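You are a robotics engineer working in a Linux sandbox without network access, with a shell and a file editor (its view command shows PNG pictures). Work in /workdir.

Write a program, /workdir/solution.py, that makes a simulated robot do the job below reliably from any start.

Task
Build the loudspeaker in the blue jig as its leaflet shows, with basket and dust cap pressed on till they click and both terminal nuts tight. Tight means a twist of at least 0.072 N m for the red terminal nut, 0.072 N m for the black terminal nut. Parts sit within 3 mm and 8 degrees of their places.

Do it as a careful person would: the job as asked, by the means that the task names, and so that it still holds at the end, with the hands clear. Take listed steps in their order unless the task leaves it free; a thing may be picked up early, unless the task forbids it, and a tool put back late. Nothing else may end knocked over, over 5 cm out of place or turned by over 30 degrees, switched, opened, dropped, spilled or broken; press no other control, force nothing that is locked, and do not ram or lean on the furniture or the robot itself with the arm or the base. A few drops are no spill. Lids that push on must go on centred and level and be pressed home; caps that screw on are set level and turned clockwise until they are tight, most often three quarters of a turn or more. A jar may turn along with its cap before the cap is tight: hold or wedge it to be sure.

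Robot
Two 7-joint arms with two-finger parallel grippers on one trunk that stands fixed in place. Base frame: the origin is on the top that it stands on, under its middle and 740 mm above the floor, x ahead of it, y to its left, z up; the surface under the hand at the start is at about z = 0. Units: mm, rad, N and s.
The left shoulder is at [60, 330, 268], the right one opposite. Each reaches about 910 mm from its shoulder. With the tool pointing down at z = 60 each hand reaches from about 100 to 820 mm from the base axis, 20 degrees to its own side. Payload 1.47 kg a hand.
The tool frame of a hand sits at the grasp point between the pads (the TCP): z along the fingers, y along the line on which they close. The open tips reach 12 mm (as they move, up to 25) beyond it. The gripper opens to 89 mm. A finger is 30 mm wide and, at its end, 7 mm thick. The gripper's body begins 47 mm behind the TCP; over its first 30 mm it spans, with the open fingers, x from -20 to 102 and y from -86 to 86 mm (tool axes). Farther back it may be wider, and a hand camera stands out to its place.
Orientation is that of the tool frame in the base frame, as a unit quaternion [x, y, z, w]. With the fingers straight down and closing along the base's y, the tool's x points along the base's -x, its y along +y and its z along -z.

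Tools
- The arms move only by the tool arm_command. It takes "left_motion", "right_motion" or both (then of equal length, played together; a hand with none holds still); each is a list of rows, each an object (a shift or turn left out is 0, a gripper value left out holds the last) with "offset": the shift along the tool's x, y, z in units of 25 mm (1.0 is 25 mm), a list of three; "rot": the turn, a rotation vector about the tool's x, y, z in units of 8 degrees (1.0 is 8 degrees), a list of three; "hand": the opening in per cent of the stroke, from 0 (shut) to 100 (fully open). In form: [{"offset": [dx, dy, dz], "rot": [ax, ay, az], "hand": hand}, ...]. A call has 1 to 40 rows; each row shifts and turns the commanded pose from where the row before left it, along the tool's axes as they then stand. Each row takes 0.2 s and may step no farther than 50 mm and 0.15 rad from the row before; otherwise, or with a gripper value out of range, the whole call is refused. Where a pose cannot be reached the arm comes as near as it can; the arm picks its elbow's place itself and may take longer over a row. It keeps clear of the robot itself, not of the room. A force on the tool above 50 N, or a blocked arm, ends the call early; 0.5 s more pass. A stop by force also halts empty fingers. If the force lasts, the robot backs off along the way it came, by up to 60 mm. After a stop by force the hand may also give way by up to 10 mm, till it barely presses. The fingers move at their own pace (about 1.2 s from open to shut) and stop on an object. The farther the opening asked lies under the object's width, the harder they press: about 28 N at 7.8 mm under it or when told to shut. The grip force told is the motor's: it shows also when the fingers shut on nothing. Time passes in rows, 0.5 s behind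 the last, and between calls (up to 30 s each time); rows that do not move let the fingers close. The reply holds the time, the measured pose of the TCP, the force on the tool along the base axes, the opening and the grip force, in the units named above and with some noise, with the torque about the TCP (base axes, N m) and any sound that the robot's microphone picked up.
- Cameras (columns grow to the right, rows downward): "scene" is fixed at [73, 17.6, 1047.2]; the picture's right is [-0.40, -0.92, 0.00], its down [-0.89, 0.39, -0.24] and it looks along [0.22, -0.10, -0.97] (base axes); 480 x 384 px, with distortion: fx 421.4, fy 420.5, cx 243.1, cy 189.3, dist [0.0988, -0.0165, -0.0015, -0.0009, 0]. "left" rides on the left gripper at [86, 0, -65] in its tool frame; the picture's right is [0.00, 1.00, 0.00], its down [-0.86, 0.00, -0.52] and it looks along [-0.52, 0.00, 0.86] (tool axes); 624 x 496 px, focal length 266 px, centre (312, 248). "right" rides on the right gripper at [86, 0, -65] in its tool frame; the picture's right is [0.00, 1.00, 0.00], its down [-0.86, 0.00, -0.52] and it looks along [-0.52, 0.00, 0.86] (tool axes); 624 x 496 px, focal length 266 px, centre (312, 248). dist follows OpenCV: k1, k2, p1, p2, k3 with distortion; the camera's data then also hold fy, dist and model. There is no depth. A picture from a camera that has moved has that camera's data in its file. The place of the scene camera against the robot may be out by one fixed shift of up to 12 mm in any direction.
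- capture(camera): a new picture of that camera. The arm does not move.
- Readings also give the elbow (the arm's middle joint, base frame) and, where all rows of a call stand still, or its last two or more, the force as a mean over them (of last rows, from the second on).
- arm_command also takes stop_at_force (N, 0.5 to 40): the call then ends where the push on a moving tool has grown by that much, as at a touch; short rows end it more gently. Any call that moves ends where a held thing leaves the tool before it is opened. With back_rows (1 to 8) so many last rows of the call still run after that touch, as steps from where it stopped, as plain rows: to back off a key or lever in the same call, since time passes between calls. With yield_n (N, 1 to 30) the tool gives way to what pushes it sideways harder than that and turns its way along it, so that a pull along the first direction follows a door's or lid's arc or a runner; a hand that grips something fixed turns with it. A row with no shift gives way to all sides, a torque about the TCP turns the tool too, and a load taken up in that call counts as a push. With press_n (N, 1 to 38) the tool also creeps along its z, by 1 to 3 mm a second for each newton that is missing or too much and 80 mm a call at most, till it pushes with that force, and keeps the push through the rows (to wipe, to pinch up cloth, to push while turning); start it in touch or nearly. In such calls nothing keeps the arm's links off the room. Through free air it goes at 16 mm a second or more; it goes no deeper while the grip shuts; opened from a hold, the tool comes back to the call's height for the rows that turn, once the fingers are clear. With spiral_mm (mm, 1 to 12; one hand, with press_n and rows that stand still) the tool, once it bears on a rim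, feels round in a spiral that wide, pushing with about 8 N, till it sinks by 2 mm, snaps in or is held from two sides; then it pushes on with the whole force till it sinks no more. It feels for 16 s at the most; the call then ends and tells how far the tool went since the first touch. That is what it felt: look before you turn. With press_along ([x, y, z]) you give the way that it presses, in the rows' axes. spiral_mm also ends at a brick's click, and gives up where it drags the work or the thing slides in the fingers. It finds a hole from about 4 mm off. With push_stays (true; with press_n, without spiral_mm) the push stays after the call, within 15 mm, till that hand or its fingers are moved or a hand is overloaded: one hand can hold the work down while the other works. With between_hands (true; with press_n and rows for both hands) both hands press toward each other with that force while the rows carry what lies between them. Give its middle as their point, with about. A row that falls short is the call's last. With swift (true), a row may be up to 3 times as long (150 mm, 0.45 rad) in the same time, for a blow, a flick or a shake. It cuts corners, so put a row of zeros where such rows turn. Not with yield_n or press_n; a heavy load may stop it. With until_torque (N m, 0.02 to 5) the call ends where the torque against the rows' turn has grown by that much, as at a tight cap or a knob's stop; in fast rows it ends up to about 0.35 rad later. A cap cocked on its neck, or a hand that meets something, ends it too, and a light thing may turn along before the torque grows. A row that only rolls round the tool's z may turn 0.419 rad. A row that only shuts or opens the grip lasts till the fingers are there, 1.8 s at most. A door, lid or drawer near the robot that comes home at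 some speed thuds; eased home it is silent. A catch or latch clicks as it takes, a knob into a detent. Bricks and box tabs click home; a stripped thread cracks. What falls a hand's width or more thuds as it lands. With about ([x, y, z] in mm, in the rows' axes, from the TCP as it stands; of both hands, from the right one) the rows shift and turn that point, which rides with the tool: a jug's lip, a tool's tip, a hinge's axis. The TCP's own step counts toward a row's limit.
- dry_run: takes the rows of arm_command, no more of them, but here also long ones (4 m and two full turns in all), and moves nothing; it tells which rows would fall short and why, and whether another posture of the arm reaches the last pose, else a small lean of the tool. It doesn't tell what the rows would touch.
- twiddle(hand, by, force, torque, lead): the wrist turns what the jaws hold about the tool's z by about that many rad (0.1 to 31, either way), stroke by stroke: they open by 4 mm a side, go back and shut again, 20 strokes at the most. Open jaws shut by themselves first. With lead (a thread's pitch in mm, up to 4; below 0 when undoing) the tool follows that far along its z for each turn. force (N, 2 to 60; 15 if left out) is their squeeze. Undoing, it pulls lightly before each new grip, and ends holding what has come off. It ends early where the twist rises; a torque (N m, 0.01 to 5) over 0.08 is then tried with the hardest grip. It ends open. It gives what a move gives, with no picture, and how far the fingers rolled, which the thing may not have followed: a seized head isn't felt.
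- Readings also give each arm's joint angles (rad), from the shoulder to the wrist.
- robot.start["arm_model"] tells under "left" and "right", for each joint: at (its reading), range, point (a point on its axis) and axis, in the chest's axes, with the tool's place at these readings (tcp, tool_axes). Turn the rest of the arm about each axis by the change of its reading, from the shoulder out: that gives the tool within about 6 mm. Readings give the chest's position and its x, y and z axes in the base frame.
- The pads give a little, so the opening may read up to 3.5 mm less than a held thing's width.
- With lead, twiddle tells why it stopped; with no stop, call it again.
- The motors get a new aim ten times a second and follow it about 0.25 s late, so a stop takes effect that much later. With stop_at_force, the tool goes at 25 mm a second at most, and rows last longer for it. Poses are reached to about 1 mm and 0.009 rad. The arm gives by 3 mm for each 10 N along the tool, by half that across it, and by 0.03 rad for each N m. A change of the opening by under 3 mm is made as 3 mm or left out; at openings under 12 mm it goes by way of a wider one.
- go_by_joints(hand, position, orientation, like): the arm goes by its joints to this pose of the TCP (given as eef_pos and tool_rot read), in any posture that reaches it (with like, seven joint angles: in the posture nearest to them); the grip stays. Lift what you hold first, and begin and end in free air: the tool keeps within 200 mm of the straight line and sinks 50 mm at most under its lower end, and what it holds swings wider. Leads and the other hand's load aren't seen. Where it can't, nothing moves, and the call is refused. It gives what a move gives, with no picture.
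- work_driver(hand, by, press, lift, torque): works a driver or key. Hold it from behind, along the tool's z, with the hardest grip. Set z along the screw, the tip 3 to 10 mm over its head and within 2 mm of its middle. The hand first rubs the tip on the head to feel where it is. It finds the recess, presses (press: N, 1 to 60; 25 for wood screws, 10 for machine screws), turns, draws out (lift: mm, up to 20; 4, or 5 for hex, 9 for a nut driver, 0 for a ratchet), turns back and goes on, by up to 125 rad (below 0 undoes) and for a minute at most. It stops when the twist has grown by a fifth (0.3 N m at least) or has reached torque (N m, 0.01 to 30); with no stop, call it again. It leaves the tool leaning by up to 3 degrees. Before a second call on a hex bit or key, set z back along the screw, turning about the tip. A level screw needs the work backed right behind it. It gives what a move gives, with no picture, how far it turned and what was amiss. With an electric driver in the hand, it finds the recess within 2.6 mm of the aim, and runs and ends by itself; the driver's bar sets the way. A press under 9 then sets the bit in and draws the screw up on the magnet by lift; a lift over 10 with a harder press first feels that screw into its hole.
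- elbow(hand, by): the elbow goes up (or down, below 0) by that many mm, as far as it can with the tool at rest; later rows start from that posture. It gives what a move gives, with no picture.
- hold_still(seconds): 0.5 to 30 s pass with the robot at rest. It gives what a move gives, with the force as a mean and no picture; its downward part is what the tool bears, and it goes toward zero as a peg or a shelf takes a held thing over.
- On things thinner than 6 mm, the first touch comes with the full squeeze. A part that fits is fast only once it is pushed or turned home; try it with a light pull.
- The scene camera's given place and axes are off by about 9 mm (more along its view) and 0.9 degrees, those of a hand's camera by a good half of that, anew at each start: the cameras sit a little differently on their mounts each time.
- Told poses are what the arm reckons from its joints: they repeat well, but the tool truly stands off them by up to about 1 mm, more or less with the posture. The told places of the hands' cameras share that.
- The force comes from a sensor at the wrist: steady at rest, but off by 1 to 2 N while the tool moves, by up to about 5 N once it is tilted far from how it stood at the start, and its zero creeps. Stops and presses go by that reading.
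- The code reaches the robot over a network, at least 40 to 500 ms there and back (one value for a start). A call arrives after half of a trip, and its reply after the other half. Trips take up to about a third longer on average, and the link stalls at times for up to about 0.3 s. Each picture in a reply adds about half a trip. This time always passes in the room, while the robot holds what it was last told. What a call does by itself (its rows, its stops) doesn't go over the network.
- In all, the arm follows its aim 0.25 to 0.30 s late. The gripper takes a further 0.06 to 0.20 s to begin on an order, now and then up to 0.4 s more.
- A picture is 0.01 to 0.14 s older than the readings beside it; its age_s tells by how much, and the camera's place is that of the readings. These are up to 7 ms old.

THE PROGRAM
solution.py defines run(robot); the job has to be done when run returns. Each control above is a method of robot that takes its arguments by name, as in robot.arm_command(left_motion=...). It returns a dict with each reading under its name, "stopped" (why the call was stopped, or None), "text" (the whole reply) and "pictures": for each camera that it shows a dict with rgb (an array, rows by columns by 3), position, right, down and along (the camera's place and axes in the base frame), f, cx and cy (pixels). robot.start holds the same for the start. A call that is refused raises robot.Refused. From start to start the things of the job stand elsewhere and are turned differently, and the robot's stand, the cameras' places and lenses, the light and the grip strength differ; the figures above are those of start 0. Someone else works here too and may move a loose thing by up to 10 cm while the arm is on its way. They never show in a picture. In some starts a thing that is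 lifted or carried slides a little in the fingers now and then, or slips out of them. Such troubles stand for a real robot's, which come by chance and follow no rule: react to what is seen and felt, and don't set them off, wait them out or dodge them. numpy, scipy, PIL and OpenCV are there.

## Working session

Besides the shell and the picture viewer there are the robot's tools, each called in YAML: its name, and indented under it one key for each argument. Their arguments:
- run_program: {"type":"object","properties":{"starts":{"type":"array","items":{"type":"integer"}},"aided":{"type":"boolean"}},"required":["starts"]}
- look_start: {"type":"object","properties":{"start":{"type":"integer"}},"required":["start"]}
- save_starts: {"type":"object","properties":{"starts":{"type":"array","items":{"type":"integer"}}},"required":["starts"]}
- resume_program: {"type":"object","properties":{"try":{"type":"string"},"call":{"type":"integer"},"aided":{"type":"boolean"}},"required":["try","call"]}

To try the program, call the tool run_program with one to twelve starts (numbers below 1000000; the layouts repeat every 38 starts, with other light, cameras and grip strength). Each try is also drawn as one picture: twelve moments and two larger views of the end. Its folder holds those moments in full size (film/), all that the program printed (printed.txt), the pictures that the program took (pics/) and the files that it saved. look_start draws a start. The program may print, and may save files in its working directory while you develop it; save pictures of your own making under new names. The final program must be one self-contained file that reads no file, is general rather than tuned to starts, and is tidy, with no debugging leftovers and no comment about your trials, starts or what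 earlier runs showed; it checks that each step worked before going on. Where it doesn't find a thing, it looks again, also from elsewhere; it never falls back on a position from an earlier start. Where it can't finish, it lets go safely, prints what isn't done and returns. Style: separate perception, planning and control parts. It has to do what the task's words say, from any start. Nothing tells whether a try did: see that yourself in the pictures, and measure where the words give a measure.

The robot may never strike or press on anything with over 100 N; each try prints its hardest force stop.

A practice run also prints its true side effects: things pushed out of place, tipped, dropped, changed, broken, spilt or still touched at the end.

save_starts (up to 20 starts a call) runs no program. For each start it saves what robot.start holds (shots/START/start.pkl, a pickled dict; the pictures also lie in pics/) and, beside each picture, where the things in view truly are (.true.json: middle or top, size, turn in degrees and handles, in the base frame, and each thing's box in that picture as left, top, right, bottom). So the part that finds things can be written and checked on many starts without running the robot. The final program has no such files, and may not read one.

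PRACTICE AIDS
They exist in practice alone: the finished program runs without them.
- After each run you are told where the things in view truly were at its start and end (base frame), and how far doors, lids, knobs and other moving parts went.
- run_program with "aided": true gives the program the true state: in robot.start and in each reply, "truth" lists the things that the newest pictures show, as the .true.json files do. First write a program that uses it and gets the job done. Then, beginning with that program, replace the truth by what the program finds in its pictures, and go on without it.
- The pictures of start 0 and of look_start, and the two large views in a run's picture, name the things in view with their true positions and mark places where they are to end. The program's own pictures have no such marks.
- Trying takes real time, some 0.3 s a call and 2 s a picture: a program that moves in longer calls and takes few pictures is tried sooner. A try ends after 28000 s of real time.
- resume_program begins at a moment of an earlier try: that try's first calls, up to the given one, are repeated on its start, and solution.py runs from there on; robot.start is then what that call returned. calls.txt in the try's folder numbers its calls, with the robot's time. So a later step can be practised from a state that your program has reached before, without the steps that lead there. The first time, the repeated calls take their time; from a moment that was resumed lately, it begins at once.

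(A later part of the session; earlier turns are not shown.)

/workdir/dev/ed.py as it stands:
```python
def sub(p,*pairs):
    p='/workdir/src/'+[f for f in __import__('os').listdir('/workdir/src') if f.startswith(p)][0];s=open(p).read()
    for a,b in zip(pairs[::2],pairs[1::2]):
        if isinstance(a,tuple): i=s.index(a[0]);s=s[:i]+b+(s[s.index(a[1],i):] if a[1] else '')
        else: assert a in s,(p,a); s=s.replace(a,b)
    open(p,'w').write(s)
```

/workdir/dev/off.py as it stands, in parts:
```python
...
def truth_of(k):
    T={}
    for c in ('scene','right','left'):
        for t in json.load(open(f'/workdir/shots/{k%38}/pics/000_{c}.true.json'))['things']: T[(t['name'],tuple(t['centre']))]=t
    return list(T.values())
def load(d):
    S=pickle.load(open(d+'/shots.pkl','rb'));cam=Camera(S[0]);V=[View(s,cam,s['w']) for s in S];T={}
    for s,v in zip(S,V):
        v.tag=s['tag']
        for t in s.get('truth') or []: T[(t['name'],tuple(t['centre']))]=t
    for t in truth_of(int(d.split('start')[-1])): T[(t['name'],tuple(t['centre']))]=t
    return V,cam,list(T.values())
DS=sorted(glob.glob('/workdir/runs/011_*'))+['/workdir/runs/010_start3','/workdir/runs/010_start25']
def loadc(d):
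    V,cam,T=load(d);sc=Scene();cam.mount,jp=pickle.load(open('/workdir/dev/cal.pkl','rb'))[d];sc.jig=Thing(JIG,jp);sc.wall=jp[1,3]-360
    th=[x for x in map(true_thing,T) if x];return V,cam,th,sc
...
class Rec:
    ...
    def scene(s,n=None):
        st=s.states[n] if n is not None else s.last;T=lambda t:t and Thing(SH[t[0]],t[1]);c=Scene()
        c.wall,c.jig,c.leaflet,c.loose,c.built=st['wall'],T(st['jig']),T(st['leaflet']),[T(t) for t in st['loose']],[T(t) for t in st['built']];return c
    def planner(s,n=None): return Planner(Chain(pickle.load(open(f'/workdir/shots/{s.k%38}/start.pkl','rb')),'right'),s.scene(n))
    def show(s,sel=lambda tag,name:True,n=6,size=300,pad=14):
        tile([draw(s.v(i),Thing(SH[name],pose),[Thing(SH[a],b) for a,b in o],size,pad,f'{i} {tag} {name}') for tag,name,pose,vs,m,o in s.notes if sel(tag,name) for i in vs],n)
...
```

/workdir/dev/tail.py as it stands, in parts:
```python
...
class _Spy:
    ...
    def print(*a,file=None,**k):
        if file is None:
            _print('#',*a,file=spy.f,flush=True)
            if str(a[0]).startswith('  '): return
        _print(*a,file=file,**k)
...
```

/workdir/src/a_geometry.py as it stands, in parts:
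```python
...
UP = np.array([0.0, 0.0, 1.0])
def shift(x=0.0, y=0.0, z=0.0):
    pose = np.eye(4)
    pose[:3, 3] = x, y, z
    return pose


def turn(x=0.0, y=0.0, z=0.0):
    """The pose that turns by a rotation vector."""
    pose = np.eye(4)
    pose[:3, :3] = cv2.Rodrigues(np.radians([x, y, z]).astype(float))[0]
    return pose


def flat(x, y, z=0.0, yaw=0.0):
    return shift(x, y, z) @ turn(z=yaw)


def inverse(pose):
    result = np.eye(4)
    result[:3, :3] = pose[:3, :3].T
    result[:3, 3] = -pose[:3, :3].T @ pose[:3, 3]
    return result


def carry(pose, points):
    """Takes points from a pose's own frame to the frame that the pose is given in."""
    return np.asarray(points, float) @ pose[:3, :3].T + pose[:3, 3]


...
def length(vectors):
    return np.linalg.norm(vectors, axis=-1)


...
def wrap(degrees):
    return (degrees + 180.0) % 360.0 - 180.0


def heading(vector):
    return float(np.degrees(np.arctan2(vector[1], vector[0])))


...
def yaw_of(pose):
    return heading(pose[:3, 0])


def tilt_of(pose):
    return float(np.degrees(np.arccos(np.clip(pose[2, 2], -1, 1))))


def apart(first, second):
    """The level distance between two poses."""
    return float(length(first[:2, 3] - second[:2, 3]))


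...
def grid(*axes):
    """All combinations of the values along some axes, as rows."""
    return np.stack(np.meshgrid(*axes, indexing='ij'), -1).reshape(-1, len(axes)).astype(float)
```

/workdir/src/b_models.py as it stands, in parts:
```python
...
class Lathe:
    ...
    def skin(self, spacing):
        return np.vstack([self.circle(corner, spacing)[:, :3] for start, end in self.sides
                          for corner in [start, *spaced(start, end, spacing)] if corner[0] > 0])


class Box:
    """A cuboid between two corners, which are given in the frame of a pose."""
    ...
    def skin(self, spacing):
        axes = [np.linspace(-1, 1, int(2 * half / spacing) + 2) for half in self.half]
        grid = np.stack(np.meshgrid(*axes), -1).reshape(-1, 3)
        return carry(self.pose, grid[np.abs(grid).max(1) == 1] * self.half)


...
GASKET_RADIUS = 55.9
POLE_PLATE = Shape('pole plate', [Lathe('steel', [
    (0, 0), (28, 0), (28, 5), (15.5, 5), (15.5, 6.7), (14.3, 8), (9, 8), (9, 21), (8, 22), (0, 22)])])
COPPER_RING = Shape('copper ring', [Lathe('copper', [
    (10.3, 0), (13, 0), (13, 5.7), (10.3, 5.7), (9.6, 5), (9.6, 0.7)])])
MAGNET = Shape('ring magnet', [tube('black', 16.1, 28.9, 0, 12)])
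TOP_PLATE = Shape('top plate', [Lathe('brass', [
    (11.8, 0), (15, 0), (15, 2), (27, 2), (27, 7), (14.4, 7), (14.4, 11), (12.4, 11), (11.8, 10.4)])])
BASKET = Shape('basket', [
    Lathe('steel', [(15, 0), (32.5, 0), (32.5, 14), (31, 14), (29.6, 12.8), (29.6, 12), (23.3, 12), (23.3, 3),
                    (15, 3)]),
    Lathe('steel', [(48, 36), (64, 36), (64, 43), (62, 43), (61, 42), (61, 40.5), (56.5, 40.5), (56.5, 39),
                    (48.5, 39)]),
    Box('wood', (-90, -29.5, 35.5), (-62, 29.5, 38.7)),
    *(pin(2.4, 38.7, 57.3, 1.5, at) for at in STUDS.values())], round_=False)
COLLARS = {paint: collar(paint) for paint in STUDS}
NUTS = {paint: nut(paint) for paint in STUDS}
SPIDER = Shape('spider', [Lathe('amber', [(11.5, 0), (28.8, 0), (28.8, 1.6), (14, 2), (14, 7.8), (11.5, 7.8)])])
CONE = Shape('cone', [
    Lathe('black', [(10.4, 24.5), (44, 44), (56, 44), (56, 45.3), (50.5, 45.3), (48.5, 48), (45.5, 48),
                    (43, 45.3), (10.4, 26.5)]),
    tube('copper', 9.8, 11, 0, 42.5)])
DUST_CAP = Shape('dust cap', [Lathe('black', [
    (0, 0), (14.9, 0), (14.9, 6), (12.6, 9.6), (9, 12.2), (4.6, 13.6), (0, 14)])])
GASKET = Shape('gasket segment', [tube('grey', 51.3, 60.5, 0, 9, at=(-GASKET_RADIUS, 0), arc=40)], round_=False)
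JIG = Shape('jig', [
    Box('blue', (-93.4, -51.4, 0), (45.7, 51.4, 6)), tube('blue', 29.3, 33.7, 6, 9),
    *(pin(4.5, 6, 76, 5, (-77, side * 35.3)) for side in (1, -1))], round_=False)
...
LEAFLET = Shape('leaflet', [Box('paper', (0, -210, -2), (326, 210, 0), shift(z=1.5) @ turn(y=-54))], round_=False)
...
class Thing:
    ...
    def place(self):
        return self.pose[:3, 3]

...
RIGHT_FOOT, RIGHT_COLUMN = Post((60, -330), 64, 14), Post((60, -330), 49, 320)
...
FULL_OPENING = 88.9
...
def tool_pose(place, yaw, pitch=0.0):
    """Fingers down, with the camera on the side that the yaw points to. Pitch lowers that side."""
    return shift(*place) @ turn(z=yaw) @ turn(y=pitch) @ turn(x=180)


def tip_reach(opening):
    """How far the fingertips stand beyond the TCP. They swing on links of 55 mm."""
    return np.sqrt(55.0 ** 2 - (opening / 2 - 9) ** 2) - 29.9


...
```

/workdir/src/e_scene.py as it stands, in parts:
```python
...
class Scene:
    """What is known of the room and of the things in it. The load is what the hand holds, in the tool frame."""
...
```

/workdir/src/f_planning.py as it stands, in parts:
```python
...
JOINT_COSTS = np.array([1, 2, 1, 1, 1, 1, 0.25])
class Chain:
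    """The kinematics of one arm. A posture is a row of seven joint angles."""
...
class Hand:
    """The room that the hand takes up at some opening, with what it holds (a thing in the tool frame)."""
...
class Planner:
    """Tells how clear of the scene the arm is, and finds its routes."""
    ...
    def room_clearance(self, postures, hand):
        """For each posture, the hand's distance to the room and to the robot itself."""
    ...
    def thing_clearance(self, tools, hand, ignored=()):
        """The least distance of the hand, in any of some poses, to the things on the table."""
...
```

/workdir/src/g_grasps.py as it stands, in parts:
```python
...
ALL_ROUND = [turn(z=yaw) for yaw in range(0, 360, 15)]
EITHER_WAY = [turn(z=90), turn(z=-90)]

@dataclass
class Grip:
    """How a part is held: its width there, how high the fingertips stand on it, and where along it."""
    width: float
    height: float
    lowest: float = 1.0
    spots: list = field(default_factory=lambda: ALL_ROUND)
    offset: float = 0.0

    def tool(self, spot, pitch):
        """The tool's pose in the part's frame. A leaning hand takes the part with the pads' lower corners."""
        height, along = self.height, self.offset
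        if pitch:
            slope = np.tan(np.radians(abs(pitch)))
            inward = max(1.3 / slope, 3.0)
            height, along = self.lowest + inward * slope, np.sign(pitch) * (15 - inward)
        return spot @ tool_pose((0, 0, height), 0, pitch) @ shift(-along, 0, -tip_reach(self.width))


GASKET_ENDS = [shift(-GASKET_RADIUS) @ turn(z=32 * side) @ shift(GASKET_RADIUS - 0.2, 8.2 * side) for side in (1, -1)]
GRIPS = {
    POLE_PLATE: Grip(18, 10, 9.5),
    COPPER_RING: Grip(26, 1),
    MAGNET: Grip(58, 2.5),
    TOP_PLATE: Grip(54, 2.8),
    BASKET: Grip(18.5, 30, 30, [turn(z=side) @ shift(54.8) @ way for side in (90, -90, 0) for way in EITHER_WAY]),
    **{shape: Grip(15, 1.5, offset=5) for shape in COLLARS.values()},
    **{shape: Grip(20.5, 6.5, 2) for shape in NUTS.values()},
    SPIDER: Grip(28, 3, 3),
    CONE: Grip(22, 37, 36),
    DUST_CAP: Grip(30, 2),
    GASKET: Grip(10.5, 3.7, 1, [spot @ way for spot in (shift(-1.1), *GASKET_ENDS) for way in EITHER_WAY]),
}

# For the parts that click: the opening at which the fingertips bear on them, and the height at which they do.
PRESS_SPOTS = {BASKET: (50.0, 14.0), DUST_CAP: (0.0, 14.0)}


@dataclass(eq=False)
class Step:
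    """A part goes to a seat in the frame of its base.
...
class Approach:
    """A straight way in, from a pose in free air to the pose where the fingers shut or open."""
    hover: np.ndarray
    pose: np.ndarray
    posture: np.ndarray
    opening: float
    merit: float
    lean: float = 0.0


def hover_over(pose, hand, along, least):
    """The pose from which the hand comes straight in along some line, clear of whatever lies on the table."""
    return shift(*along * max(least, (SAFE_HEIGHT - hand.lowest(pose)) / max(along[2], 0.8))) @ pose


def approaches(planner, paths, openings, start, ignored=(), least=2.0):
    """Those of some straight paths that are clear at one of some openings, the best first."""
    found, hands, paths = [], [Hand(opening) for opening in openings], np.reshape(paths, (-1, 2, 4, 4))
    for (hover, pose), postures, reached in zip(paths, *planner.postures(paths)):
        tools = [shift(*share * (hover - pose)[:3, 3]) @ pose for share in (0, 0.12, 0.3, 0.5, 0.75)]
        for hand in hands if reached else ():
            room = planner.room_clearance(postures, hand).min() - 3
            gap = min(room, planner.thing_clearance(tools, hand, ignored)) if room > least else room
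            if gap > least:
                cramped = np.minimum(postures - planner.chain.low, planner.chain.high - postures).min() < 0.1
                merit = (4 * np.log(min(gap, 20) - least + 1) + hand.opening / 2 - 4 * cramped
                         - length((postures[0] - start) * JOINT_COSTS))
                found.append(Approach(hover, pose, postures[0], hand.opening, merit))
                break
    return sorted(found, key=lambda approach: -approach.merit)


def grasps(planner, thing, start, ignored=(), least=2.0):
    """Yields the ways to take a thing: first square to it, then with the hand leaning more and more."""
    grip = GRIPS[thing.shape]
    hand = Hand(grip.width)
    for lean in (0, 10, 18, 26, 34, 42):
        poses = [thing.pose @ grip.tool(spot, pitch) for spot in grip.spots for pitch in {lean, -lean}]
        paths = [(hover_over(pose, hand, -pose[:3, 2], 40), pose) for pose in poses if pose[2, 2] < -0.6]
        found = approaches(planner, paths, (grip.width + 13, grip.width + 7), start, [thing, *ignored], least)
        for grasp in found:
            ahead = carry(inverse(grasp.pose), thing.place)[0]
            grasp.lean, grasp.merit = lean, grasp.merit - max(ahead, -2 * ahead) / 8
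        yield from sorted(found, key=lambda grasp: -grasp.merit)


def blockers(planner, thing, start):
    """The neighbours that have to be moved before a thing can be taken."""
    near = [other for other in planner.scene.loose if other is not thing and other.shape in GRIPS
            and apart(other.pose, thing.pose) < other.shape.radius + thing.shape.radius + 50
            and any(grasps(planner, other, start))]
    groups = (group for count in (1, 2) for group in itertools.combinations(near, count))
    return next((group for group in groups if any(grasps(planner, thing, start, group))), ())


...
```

View /workdir/v/a.jpg

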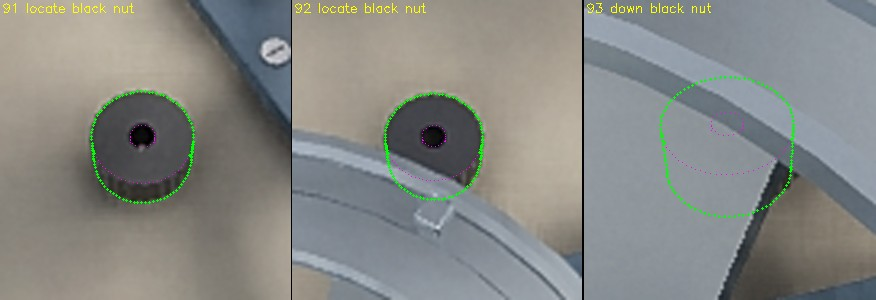

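```bash
cd /workdir && cat > /tmp/e.py <<'E'
exec(open('/workdir/dev/ed.py').read())
sub('b_',"""    Box('wood', (-90, -29.5, 35.5), (-62, 29.5, 38.7)),
""","""    *(Box('steel', (0, -8, -1), (31, 8, 1), turn(z=yaw) @ shift(31.5, 0, 11) @ turn(y=-53)) for yaw in range(45, 360, 90)),
    Box('wood', (-90, -29.5, 35.5), (-62, 29.5, 38.7)),
""")
E
python /tmp/e.py; cat > /tmp/a.py <<'E'
exec(open('/workdir/dev/off.py').read())
r=Rec('022_start3');r.notes=[n for n in r.notes if n[1]=='basket' and n[0] in('locate','built')][:2];r.show(lambda t,n:True,2,520,6)
print(pickle.load(open('/workdir/dev/jigs.pkl','rb')).__class__)
E
python /tmp/a.py
```

```text
<class 'dict'>
```

View /workdir/v/a.jpg

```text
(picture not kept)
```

```bash
cd /workdir && cat > /tmp/e.py <<'E'
exec(open('/workdir/dev/ed.py').read())
sub('b_',"""    *(Box('steel', (0, -8, -1), (31, 8, 1), turn(z=yaw) @ shift(31.5, 0, 11) @ turn(y=-53)) for yaw in range(45, 360, 90)),
""","""    *(Box('steel', (0, -7, -1), (31, 7, 1), turn(z=yaw) @ shift(31.5, 0, 11) @ turn(y=-53))
      for yaw in range(45, 360, 90)),
""")
E
python /tmp/e.py; cat >> dev/off.py <<'E'
JIGS=pickle.load(open('/workdir/dev/jigs.pkl','rb'))
def layout(k):
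    T=truth_of(k);th=[x for x in map(true_thing,T) if x];sc=Scene();x,y=np.ravel(JIGS[k])[:2]
    sc.jig=Thing(JIG,flat(x,y));sc.wall=y-360
    L=[t for t in th if t.shape is LEAFLET];sc.leaflet=L[0] if L else Thing(LEAFLET,shift(x+157,y));sc.loose=[t for t in th if t.shape is not LEAFLET]
    return sc,Planner(Chain(pickle.load(open(f'/workdir/shots/{k%38}/start.pkl','rb')),'right'),sc)
E
cat > /tmp/a.py <<'E'
exec(open('/workdir/dev/off.py').read())
q=np.array([-1.007,-0.581,0.627,2.297,0.335,1.346,2.601])
for k in range(38):
    sc,pl=layout(k);out=[]
    for t in sc.loose:
        if t.shape in GRIPS:
            g=next(grasps(pl,t,q,sc.loose),None)
            if not g or g.lean>26: out.append((t.shape.name,t.place[:2].round().tolist(),round(length(t.place[:2]-RIGHT_COLUMN.at)),round(wrap(yaw_of(t.pose)-heading(t.place[:2]-RIGHT_COLUMN.at))),g and g.lean))
    if out: print(k,len(sc.loose),sc.wall,out)
E
time python /tmp/a.py
```

```text
0 16 -495 [('gasket segment', [362.0, -466.0], 331, 121, None)]
1 16 -495 [('gasket segment', [217.0, -305.0], 159, -2, 34)]
2 16 -595 [('gasket segment', [311.0, -542.0], 329, 121, None)]
3 15 -695 [('gasket segment', [423.0, -676.0], 501, -69, 34)]
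5 15 -495 [('gasket segment', [208.0, -431.0], 179, -117, None)]
8 16 -595 [('gasket segment', [346.0, -532.0], 350, 129, 42), ('gasket segment', [512.0, -544.0], 500, 105, None)]
9 16 -545 [('gasket segment', [144.0, -499.0], 189, -100, None)]
10 16 -795 [('black collar', [345.0, -773.0], 527, -116, None)]
11 15 -495 [('spider', [171.0, -455.0], 167, 114, 42), ('dust cap', [599.0, -372.0], 541, 68, None)]
14 16 -745 [('gasket segment', [-1.0, -455.0], 139, 1, 34)]
16 16 -595 [('red collar', [318.0, -571.0], 353, 134, None)]
17 16 -495 [('gasket segment', [205.0, -438.0], 181, -85, None)]
20 16 -495 [('gasket segment', [244.0, -453.0], 221, -75, None)]
25 16 -795 [('red nut', [304.0, -772.0], 505, -123, None)]
27 16 -495 [('gasket segment', [506.0, -439.0], 459, 107, None)]
28 16 -495 [('gasket segment', [614.0, -462.0], 570, -86, 34), ('black nut', [618.0, -374.0], 560, -166, None)]
29 16 -595 [('gasket segment', [478.0, -559.0], 477, -51, 34)]
30 15 -495 [('gasket segment', [150.0, -396.0], 111, 129, 34)]
31 15 -495 [('gasket segment', [401.0, -467.0], 367, -40, None), ('black nut', [2.0, -74.0], 262, 22, None)]
33 16 -595 [('gasket segment', [344.0, -576.0], 376, -57, None), ('red nut', [474.0, -565.0], 476, 40, 34)]
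34 16 -695 [('gasket segment', [149.0, -640.0], 322, 157, None)]
35 16 -495 [('gasket segment', [159.0, -207.0], 158, -25, 34)]
real	1m26.310s
user	1m26.096s
sys	0m0.119s
```

```bash
cd /workdir && ./pr 022_start7 130 | grep -e '^load' -e slid -e '^---' | sed 's/^--- /\n/' | tr '\n' ' ' | sed 's/  /\n/g'; ./pr 022_start6 | head -30 | cut -c1-120; python - <<'E'
import json
t=json.load(open('/workdir/shots/3/pics/000_scene.true.json'));print([k for k in t]);print([(x['name'],x['centre']) for x in t['things']][:40])
E
```

```text
 pole plate 120.8 61 load 18.2 [0.1 0 0] 0.98 [0 0 0.4 -0.1 0.3 0] 0.98
copper ring 159.2 87 load 25.9 [-0.6 0.1 0.2] 0.95 [-1.7 -0.1 1.4 -0.1 -1.6 0] 0.99 load 25.6 [-0.1 0 0] 0.98 [-1 0 0.8 -0.1 -2.3 0] 0.98
ring magnet 233.2 130 load 57.9 [-0.3 0 0] 0.69 [-0.5 0 0.1 -0.1 -0.8 0] 0.81
top plate 272.5 154 load 53.8 [-1.1 0 0.5] 0.79 [-0.2 -0.1 -0.9 0.2 0 -0.1] 0.92 the top plate has slid in the fingers load 53.8 [0 0 0 0 0 0.] 0.89 [0 0 0 0 0 0.] 0.9 load 52.8 [0 0 0] 0.67 [-0.5 0 0.5 -0.1 -2.2 0] 0.83
basket 344.2 201 load 17.9 [-0.2 0 0 0 0 -0.1] 0.92 [-0.3 -0.1 0.2 0 0 1.2] 0.89
black collar 410.7 247 load 14.7 [0 0 0 0 0 0.] 0.95 [-1.4 0 1.6 -0.1 0 0] 0.98
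red collar 454.6 272 load 14.7 [-1 -0.1 0.3] 0.97 [-1.2 -0.1 0.5 0.2 -0.7 -0.1] 0.97 load 14.4 [0.2 0 0] 0.92 [0.3 0 -0.1 -0.1 0.5 0] 0.92
red nut 555.9 332 load 20.8 [0 -0.1 0] 0.91 [-1.8 -0.2 1.6 0.1 -2 0] 0.96
black nut 817.3 450 load 20.8 [-0.2 0 0] 0.94 [-1.3 -0.1 1 0.3 -1.1 0] 0.97
spider 1026.6 545 load 27.5 [0 0.2 0] 0.81 [-0.4 0.3 -0.1 0.3 -0.8 -0.1] 0.88 load 28.2 [-0.2 -0.2 0] 0.79 [-2.1 0 1.9 -0.3 -2.3 0] 0.78
cone 1097.5 591 load 21.8 [0.1 0.1 0] 0.93 [-0.2 0 0 0.2 -0.2 0] 0.91
dust cap 1136.6 615 load 29.1 [0.2 0 0] 0.83 [1 0 -0.9 0.2 -1.2 0] 0.92
gasket segment 1193.0 652 load 9.6 [0 0 0 0 0 0.] 0.0 [0 0 0 0 0 0.] 0.0 load 9.6 [0.3 -0.5 0 0 0 -1.1] 0.94 [0.4 -0.3 -0.5 0.3 0.5 -0.7] 0.95
gasket segment 1272.0 698 load 9.6 [-0.3 -0.1 0 0 0 -0.4] 0.85 [0.7 -0.2 -1.3 0.4 0.3 -0.7] 0.93
gasket segment 1311.4 722 found basket [410 -159 0.] 0 0.74
found cone [71 -515 1.] 1 0.73
found red collar [243 -269 0.] 0 0.94
found black nut [365 -517 0.] 0 0.93
found spider [110 -648 0.] 0 0.92
found dust cap [317 -634 1.] 0 0.91
found black collar [380 -622 1.] 0 0.9
found pole plate [103 -187 0.] 0 0.88
found gasket segment [416 -325 0.] 0 0.87
found gasket segment [173 -488 0] 0 0.85
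found top plate [289 -11 1.] 0 0.84
found ring magnet [234 -181 1.] 0 0.84
found red nut [181 -330 0.] 0 0.84
found gasket segment [256 -584 0.] 0 0.83
found copper ring [419 -256 0] 0 0.8
found cone stand [441 -629 1.] 0 0.79
found gasket segment [574 -676 2.] 0 0.7
prepared [] -0.38083866153664303 [0.79270387 0.15335685 -0.38993032] [-3 3.9 6.7 -0.2 -0.1 0.4]
--- pole plate 114.8 63
locate pole plate [0.2 -0.2 -0.3] [103.3 -187.2 0.3] 0.97
down pole plate lean 18 False [-0.1 -0.6 0.1 0 0 -0.1] [0.3 0 0] 0.74
load 18.4 [-0.1 -0.1 0.1] 0.74 [-0.6 -0.1 0.6 -0.1 1.2 0.1] 0.97
aside [171 -88 38.] [0 0 0.4 0.2 -0.2 -0.2] [0.1 0.1 -0.2]
locate pole plate [0.1 0 0.3] [174.1 -90 0.3] 0.96
down pole plate lean 0 True [0.5 -0.1 -0.2 0.2 0.1 0] [-0.4 0.3 0] 0.97
load 18.4 [-0.6 0 0.1] 0.98 [-1.1 0 0.7 0.2 -0.6 0] 0.98
seat [0.6 -0.3 3.4 0 -0.1 0] [0 -0.2 0.1] True
spiral [1.1 1.8 2.1 0.1 0.1 0.2] [-3.2 -0.4 6.2] None
built pole plate [1.9 1.8 2.5 0.3 -3.7 0] 2.3 4.3 0.84 0.87
built pole plate [1.9 1.9 2.4 0 -3.7 0] 2.4 4.2 0.89 0.86
['time_s', 'things']
[('pole plate', [262.0, -225.0, 11.0]), ('ring magnet', [402.0, -173.0, 6.0]), ('top plate', [198.0, -317.0, 6.0]), ('red terminal collar', [402.0, -577.0, 4.0]), ('black terminal collar', [514.0, -458.0, 4.0]), ('yellow spider', [435.0, -475.0, 4.0]), ('speaker cone', [166.0, -551.0, 24.0]), ('gasket segment', [425.0, -670.0, 5.0]), ('gasket segment', [217.0, -609.0, 5.0]), ('gasket segment', [458.0, -409.0, 5.0]), ('gasket segment', [320.0, -560.0, 5.0]), ('speaker basket', [341.0, -4.0, 29.0]), ('red terminal nut', [172.0, -423.0, 6.0]), ('black terminal nut', [332.0, -417.0, 6.0]), ('dust cap', [500.0, -272.0, 7.0]), ('brass thumb nut', [330.0, 105.0, 6.0])]
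```

```bash
cd /workdir && cp -r src /tmp/src_022 && cat > /tmp/e.py <<'E'
exec(open('/workdir/dev/ed.py').read())
sub('g_',('@dataclass\nclass Grip','# For the parts that click'),'''@dataclass
class Grip:
    """How a part is held: across its width, along the y of one of some spots.

    The fingertips stand at a height on it; if they have to, as high as `highest` or as low as `lowest`.
    """
    width: float
    height: float
    highest: float
    lowest: float = 1.0
    spots: list = field(default_factory=lambda: ALL_ROUND)
    offset: float = 0.0

    def holds(self, thing, lean, offsets):
        """Yields tool poses that lean against a thing's faces, and how far within the pads' edges it then lies."""
        ground = thing.skin()[:, 2].min() + 1
        for spot in self.spots:
            quarter = min((0, 90, 180, -90), key=lambda pitch: (thing.pose @ spot @ tool_pose(UP, 0, pitch))[2, 2])
            quarter = quarter if tilt_of(thing.pose) > 55 else 0
            level = min(self.highest, thing.shape.height / 2) if quarter else self.highest
            for pitch, offset in itertools.product({lean, -lean}, offsets):
                pad = spot @ tool_pose(level * UP, 0, quarter + pitch) @ shift(offset if pitch < 0 else -offset)
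                corners = carry(pad, grid((-15, 15), (-self.width / 2 - 10, self.width / 2 + 10), [0]))
                down = -(thing.pose @ pad)[2, 2]
                depths = [(carry(thing.pose, corners)[:, 2].min() - ground) / max(down, 0.1), 7]
                if not quarter:
                    depths.append((corners[:, 2].min() - (self.lowest if lean else self.height)) / -pad[2, 2])
                if min(depths) > -0.01 and down > 0.5:
                    yield thing.pose @ pad @ shift(z=min(depths) - tip_reach(self.width)), min(*depths, 15 - abs(offset))


GASKET_ENDS = [shift(-GASKET_RADIUS) @ turn(z=32 * side) @ shift(GASKET_RADIUS - 0.2, 8.2 * side) for side in (1, -1)]
GASKET_SPOTS = [spot @ way for spot in (shift(-1.1), *GASKET_ENDS) for way in EITHER_WAY]
RIM_SPOTS = [turn(z=side) @ shift(54.8) @ way for side in (90, -90, 0) for way in EITHER_WAY]

# A part is fitted with its first grip. Any other only serves to get it out of a tight place.
GRIPS = {
    POLE_PLATE: [Grip(18, 10, 16, 9.5)],
    COPPER_RING: [Grip(26, 1, 3.4)],
    MAGNET: [Grip(58, 2.5, 8.5)],
    TOP_PLATE: [Grip(54, 2.8, 4.6)],
    BASKET: [Grip(18.5, 30, 35, 30, RIM_SPOTS)],
    **{shape: [Grip(15, 1.5, 5.7, offset=5)] for shape in COLLARS.values()},
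    **{shape: [Grip(20.5, 6.5, 9.4)] for shape in NUTS.values()},
    SPIDER: [Grip(28, 3, 5.5, 3)],
    CONE: [Grip(22, 37, 40, 36)],
    DUST_CAP: [Grip(30, 2, 4)],
    GASKET: [Grip(10.5, 3.7, 6.4, spots=GASKET_SPOTS), Grip(77.8, 2, 6.4, spots=[shift(-9.5), flat(-9.5, 0, 0, 180)])],
}

''',
'''    merit: float
    lean: float = 0.0
''','''    merit: float
    width: float = 0.0
    square: bool = False
''',
('def grasps(','def blockers'),'''def grasps(planner, thing, start, ignored=(), least=2.0):
    """Yields the ways to take a thing: first square to it, then with the hand leaning more and more."""
    grips = GRIPS[thing.shape]
    tiers = [(0, [grips[0].offset]), (0, (9, -9)), *((lean, (12, 4, -5)) for lean in (7, 13, 19, 26, 34, 42, 50, 58))]
    for (lean, offsets), grip in itertools.product(tiers, grips):
        hand, holds = Hand(grip.width), list(grip.holds(thing, lean, offsets))
        paths = [(hover_over(pose, hand, -pose[:3, 2], 40), pose) for pose, _ in holds]
        aheads = [carry(inverse(pose), thing.place)[0] for pose, _ in holds]
        merits = [2 * min(within, 4) - max(ahead, -2 * ahead) / 8 for (_, within), ahead in zip(holds, aheads)]
        openings = min(grip.width + 13, FULL_OPENING), grip.width + 7
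        for grasp in approaches(planner, paths, openings, start, [thing, *ignored], least, merits):
            grasp.width, grasp.square = grip.width, grip is grips[0] and not lean and tilt_of(thing.pose) <= 55
            grasp.lean = lean  # DEV
            yield grasp


''',
('def approaches(','def grasps'),'''def approaches(planner, paths, openings, start, ignored=(), least=2.0, merits=itertools.repeat(0.0)):
    """Those of some straight paths that are clear at one of some openings, the best first."""
    found, hands, paths = [], [Hand(opening) for opening in openings], np.reshape(paths, (-1, 2, 4, 4))
    for (hover, pose), postures, reached, merit in zip(paths, *planner.postures(paths), merits):
        tools = [shift(*share * (hover - pose)[:3, 3]) @ pose for share in (0, 0.12, 0.3, 0.5, 0.75)]
        for hand in hands if reached else ():
            room = planner.room_clearance(postures, hand).min() - 3
            gap = min(room, planner.thing_clearance(tools, hand, ignored)) if room > least else room
            if gap > least:
                cramped = np.minimum(postures - planner.chain.low, planner.chain.high - postures).min() < 0.1
                merit += (4 * np.log(min(gap, 20) - least + 1) + hand.opening / 2 - 4 * cramped
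                          - length((postures[0] - start) * JOINT_COSTS))
                found.append(Approach(hover, pose, postures[0], hand.opening, merit))
                break
    return sorted(found, key=lambda approach: -approach.merit)


''')
E
python /tmp/e.py; cat > /tmp/a.py <<'E'
exec(open('/workdir/dev/off.py').read())
q=np.array([-1.007,-0.581,0.627,2.297,0.335,1.346,2.601])
def chk(k,sc,pl):
    out=[]
    for t in sc.loose:
        if t.shape in GRIPS:
            g=next(grasps(pl,t,q,sc.loose),None);z=''
            if not g: g=next(grasps(pl,t,q,sc.loose,0),None);z='*'
            if not g or g.lean>34 or z: out.append((t.shape.name[:9],t.place[:2].round().tolist(),round(length(t.place[:2]-RIGHT_COLUMN.at)),round(yaw_of(t.pose)),g and (g.lean,g.width,z)))
    if out: print(k,len(sc.loose),round(sc.wall),round(sc.front),out,flush=True)
for k in range(38):
    sc,pl=layout(k);sc.wall+=2;chk(k,sc,pl)
for d in DS:
    V,cam,th,sc=loadc(d);k=int(d.split('start')[-1]);s0,pl=layout(k%38);s0.wall+=2;s0.loose=[t for t in th if t.shape is not LEAFLET and min(apart(t.pose,o.pose) for o in s0.loose)>3];chk(k,s0,pl)
E
time python /tmp/a.py
```

```text
0 16 -493 747 [('gasket se', [362.0, -466.0], 331, 97, None)]
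5 15 -493 750 [('gasket se', [208.0, -431.0], 179, -151, (50, 10.5, ''))]
9 16 -543 747 [('gasket se', [144.0, -499.0], 189, -163, None)]
10 16 -793 747 [('black col', [345.0, -773.0], 527, -173, None)]
11 15 -493 748 [('spider', [171.0, -455.0], 167, 66, (42, 28, ''))]
16 16 -593 747 [('red colla', [318.0, -571.0], 353, 91, (58, 15, '*'))]
25 16 -793 747 [('red nut', [304.0, -772.0], 505, 176, (19, 20.5, '*'))]
28 16 -493 747 [('black nut', [618.0, -374.0], 560, -171, None)]
31 15 -493 655 [('gasket se', [401.0, -467.0], 367, -62, None), ('black nut', [2.0, -74.0], 262, 125, None)]
33 16 -593 747 [('gasket se', [344.0, -576.0], 376, -98, (26, 77.8, '*'))]
36 16 -693 747 [('gasket se', [597.0, -566.0], 587, 110, (0, 10.5, '*'))]
69 2 -493 655 [('gasket se', [165.0, -419.0], 138, -3, (50, 10.5, ''))]
real	2m57.866s
user	2m56.717s
sys	0m0.788s
```

```bash
cd /workdir && cat > dev/tight.py <<'E'
exec(open('/workdir/dev/off.py').read())
q=np.array([-1.007,-0.581,0.627,2.297,0.335,1.346,2.601])
def cases():
    for k,p in [(0,(362,-466)),(9,(144,-499)),(10,(345,-773)),(16,(318,-571)),(28,(618,-374)),(31,(401,-467)),(31,(2,-74)),(33,(344,-576)),(5,(208,-431))]:
        sc,pl=layout(k);sc.wall+=2;yield k,sc,pl,min(sc.loose,key=lambda t:length(t.place[:2]-p))
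    r=Rec('022_start7');pl=r.planner();yield 7,pl.scene,pl,min(pl.scene.loose,key=lambda t:length(t.place[:2]-(48,-463)))
    V,cam,th,sc=loadc('/workdir/runs/011_start24');sc,pl=layout(24);yield 24,sc,pl,min(th,key=lambda t:length(t.place[:2]-RIGHT_COLUMN.at))
E
cat > /tmp/a.py <<'E'
exec(open('/workdir/dev/tight.py').read())
for k,sc,pl,t in cases():
    print(k,t.shape,t.place.round(),round(yaw_of(t.pose)),round(sc.wall))
    for grip in GRIPS[t.shape]:
      row=[]
      for lean in (0,7,13,16,19,26,34,42,50,58):
        hand=Hand(grip.width+7);H=[p for p,_ in grip.holds(t,lean,(12,8,4,0,-5,-10))]
        P=np.array([(hover_over(p,hand,-p[:3,2],40),p) for p in H]).reshape(-1,2,4,4);Q,ok=pl.postures(P)
        g=[pl.room_clearance(x,hand).min() for x in Q[ok]]
        row.append(f'{lean}:{max(g,default=-99):.1f}')
      print('   ',*row)
E
time python /tmp/a.py
```

```text
0 gasket segment [ 362. -466.    0.] 97 -493
    0:-99.0 7:-99.0 13:-99.0 16:-99.0 19:-99.0 26:-34.2 34:-30.0 42:-25.4 50:-20.9 58:-21.3
    0:-99.0 7:-99.0 13:-14.6 16:-14.0 19:-8.2 26:-5.1 34:-7.5 42:-4.8 50:-1.7 58:-5.4
9 gasket segment [ 144. -499.    0.] -163 -543
    0:-99.0 7:-99.0 13:-99.0 16:-99.0 19:-99.0 26:-99.0 34:-99.0 42:-99.0 50:-99.0 58:-25.5
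    0:-99.0 7:-99.0 13:-99.0 16:-99.0 19:-32.1 26:-31.3 34:-30.4 42:-28.2 50:-26.0 58:-26.1
10 black collar [ 345. -773.    0.] -173 -793
    0:-99.0 7:-99.0 13:-10.0 16:-8.9 19:-6.8 26:-3.9 34:-2.0 42:0.5 50:-2.6 58:-0.1
16 red collar [ 318. -571.    0.] 91 -593
    0:-99.0 7:-13.3 13:-6.4 16:-5.3 19:-3.1 26:-0.2 34:1.7 42:4.2 50:1.2 58:3.7
28 black nut [ 618. -374.    0.] -171 -493
    0:-11.0 7:-7.2 13:-6.6 16:-7.3 19:-6.4 26:-16.3 34:-11.0 42:-10.8 50:-10.8 58:-10.1
31 gasket segment [ 401. -467.    0.] -62 -493
    0:-40.6 7:1.8 13:-3.4 16:-7.7 19:-11.8 26:-3.2 34:1.0 42:-11.1 50:-99.0 58:-99.0
    0:-99.0 7:-6.3 13:-3.8 16:-5.0 19:-1.6 26:-3.9 34:-6.0 42:-3.6 50:-0.8 58:-4.2
31 black nut [  2. -74.   0.] 125 -493
    0:-99.0 7:-13.7 13:-6.1 16:-2.0 19:7.6 26:-0.4 34:-0.3 42:-0.9 50:-3.5 58:-1.6
33 gasket segment [ 344. -576.    0.] -98 -593
    0:-99.0 7:-99.0 13:-14.2 16:-14.8 19:-12.1 26:-27.1 34:-25.9 42:-22.9 50:-20.0 58:-99.0
    0:-99.0 7:-11.9 13:-5.9 16:-5.3 19:0.5 26:3.0 34:0.7 42:0.5 50:6.5 58:2.7
5 gasket segment [ 208. -431.    0.] -151 -493
    0:-99.0 7:-99.0 13:-99.0 16:-99.0 19:-99.0 26:-99.0 34:-99.0 42:-99.0 50:23.7 58:20.2
    0:-99.0 7:-99.0 13:-4.2 16:-5.3 19:-3.8 26:-2.5 34:-1.0 42:2.7 50:6.3 58:6.1
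7 gasket segment [  51. -458.   -2.] 66 -543
    0:-99.0 7:-99.0 13:-99.0 16:-99.0 19:-99.0 26:14.9 34:-99.0 42:-99.0 50:6.8 58:2.4
    0:-99.0 7:-99.0 13:-99.0 16:-99.0 19:-99.0 26:-99.0 34:-99.0 42:-99.0 50:-99.0 58:-99.0
24 gasket segment [  56. -250.    0.] -94 -545
    0:-99.0 7:-99.0 13:-99.0 16:-99.0 19:-99.0 26:16.2 34:13.8 42:15.9 50:18.5 58:15.0
    0:-99.0 7:-99.0 13:-99.0 16:-99.0 19:-99.0 26:-99.0 34:12.3 42:5.3 50:-99.0 58:-99.0
real	0m26.925s
user	0m26.605s
sys	0m0.399s
```

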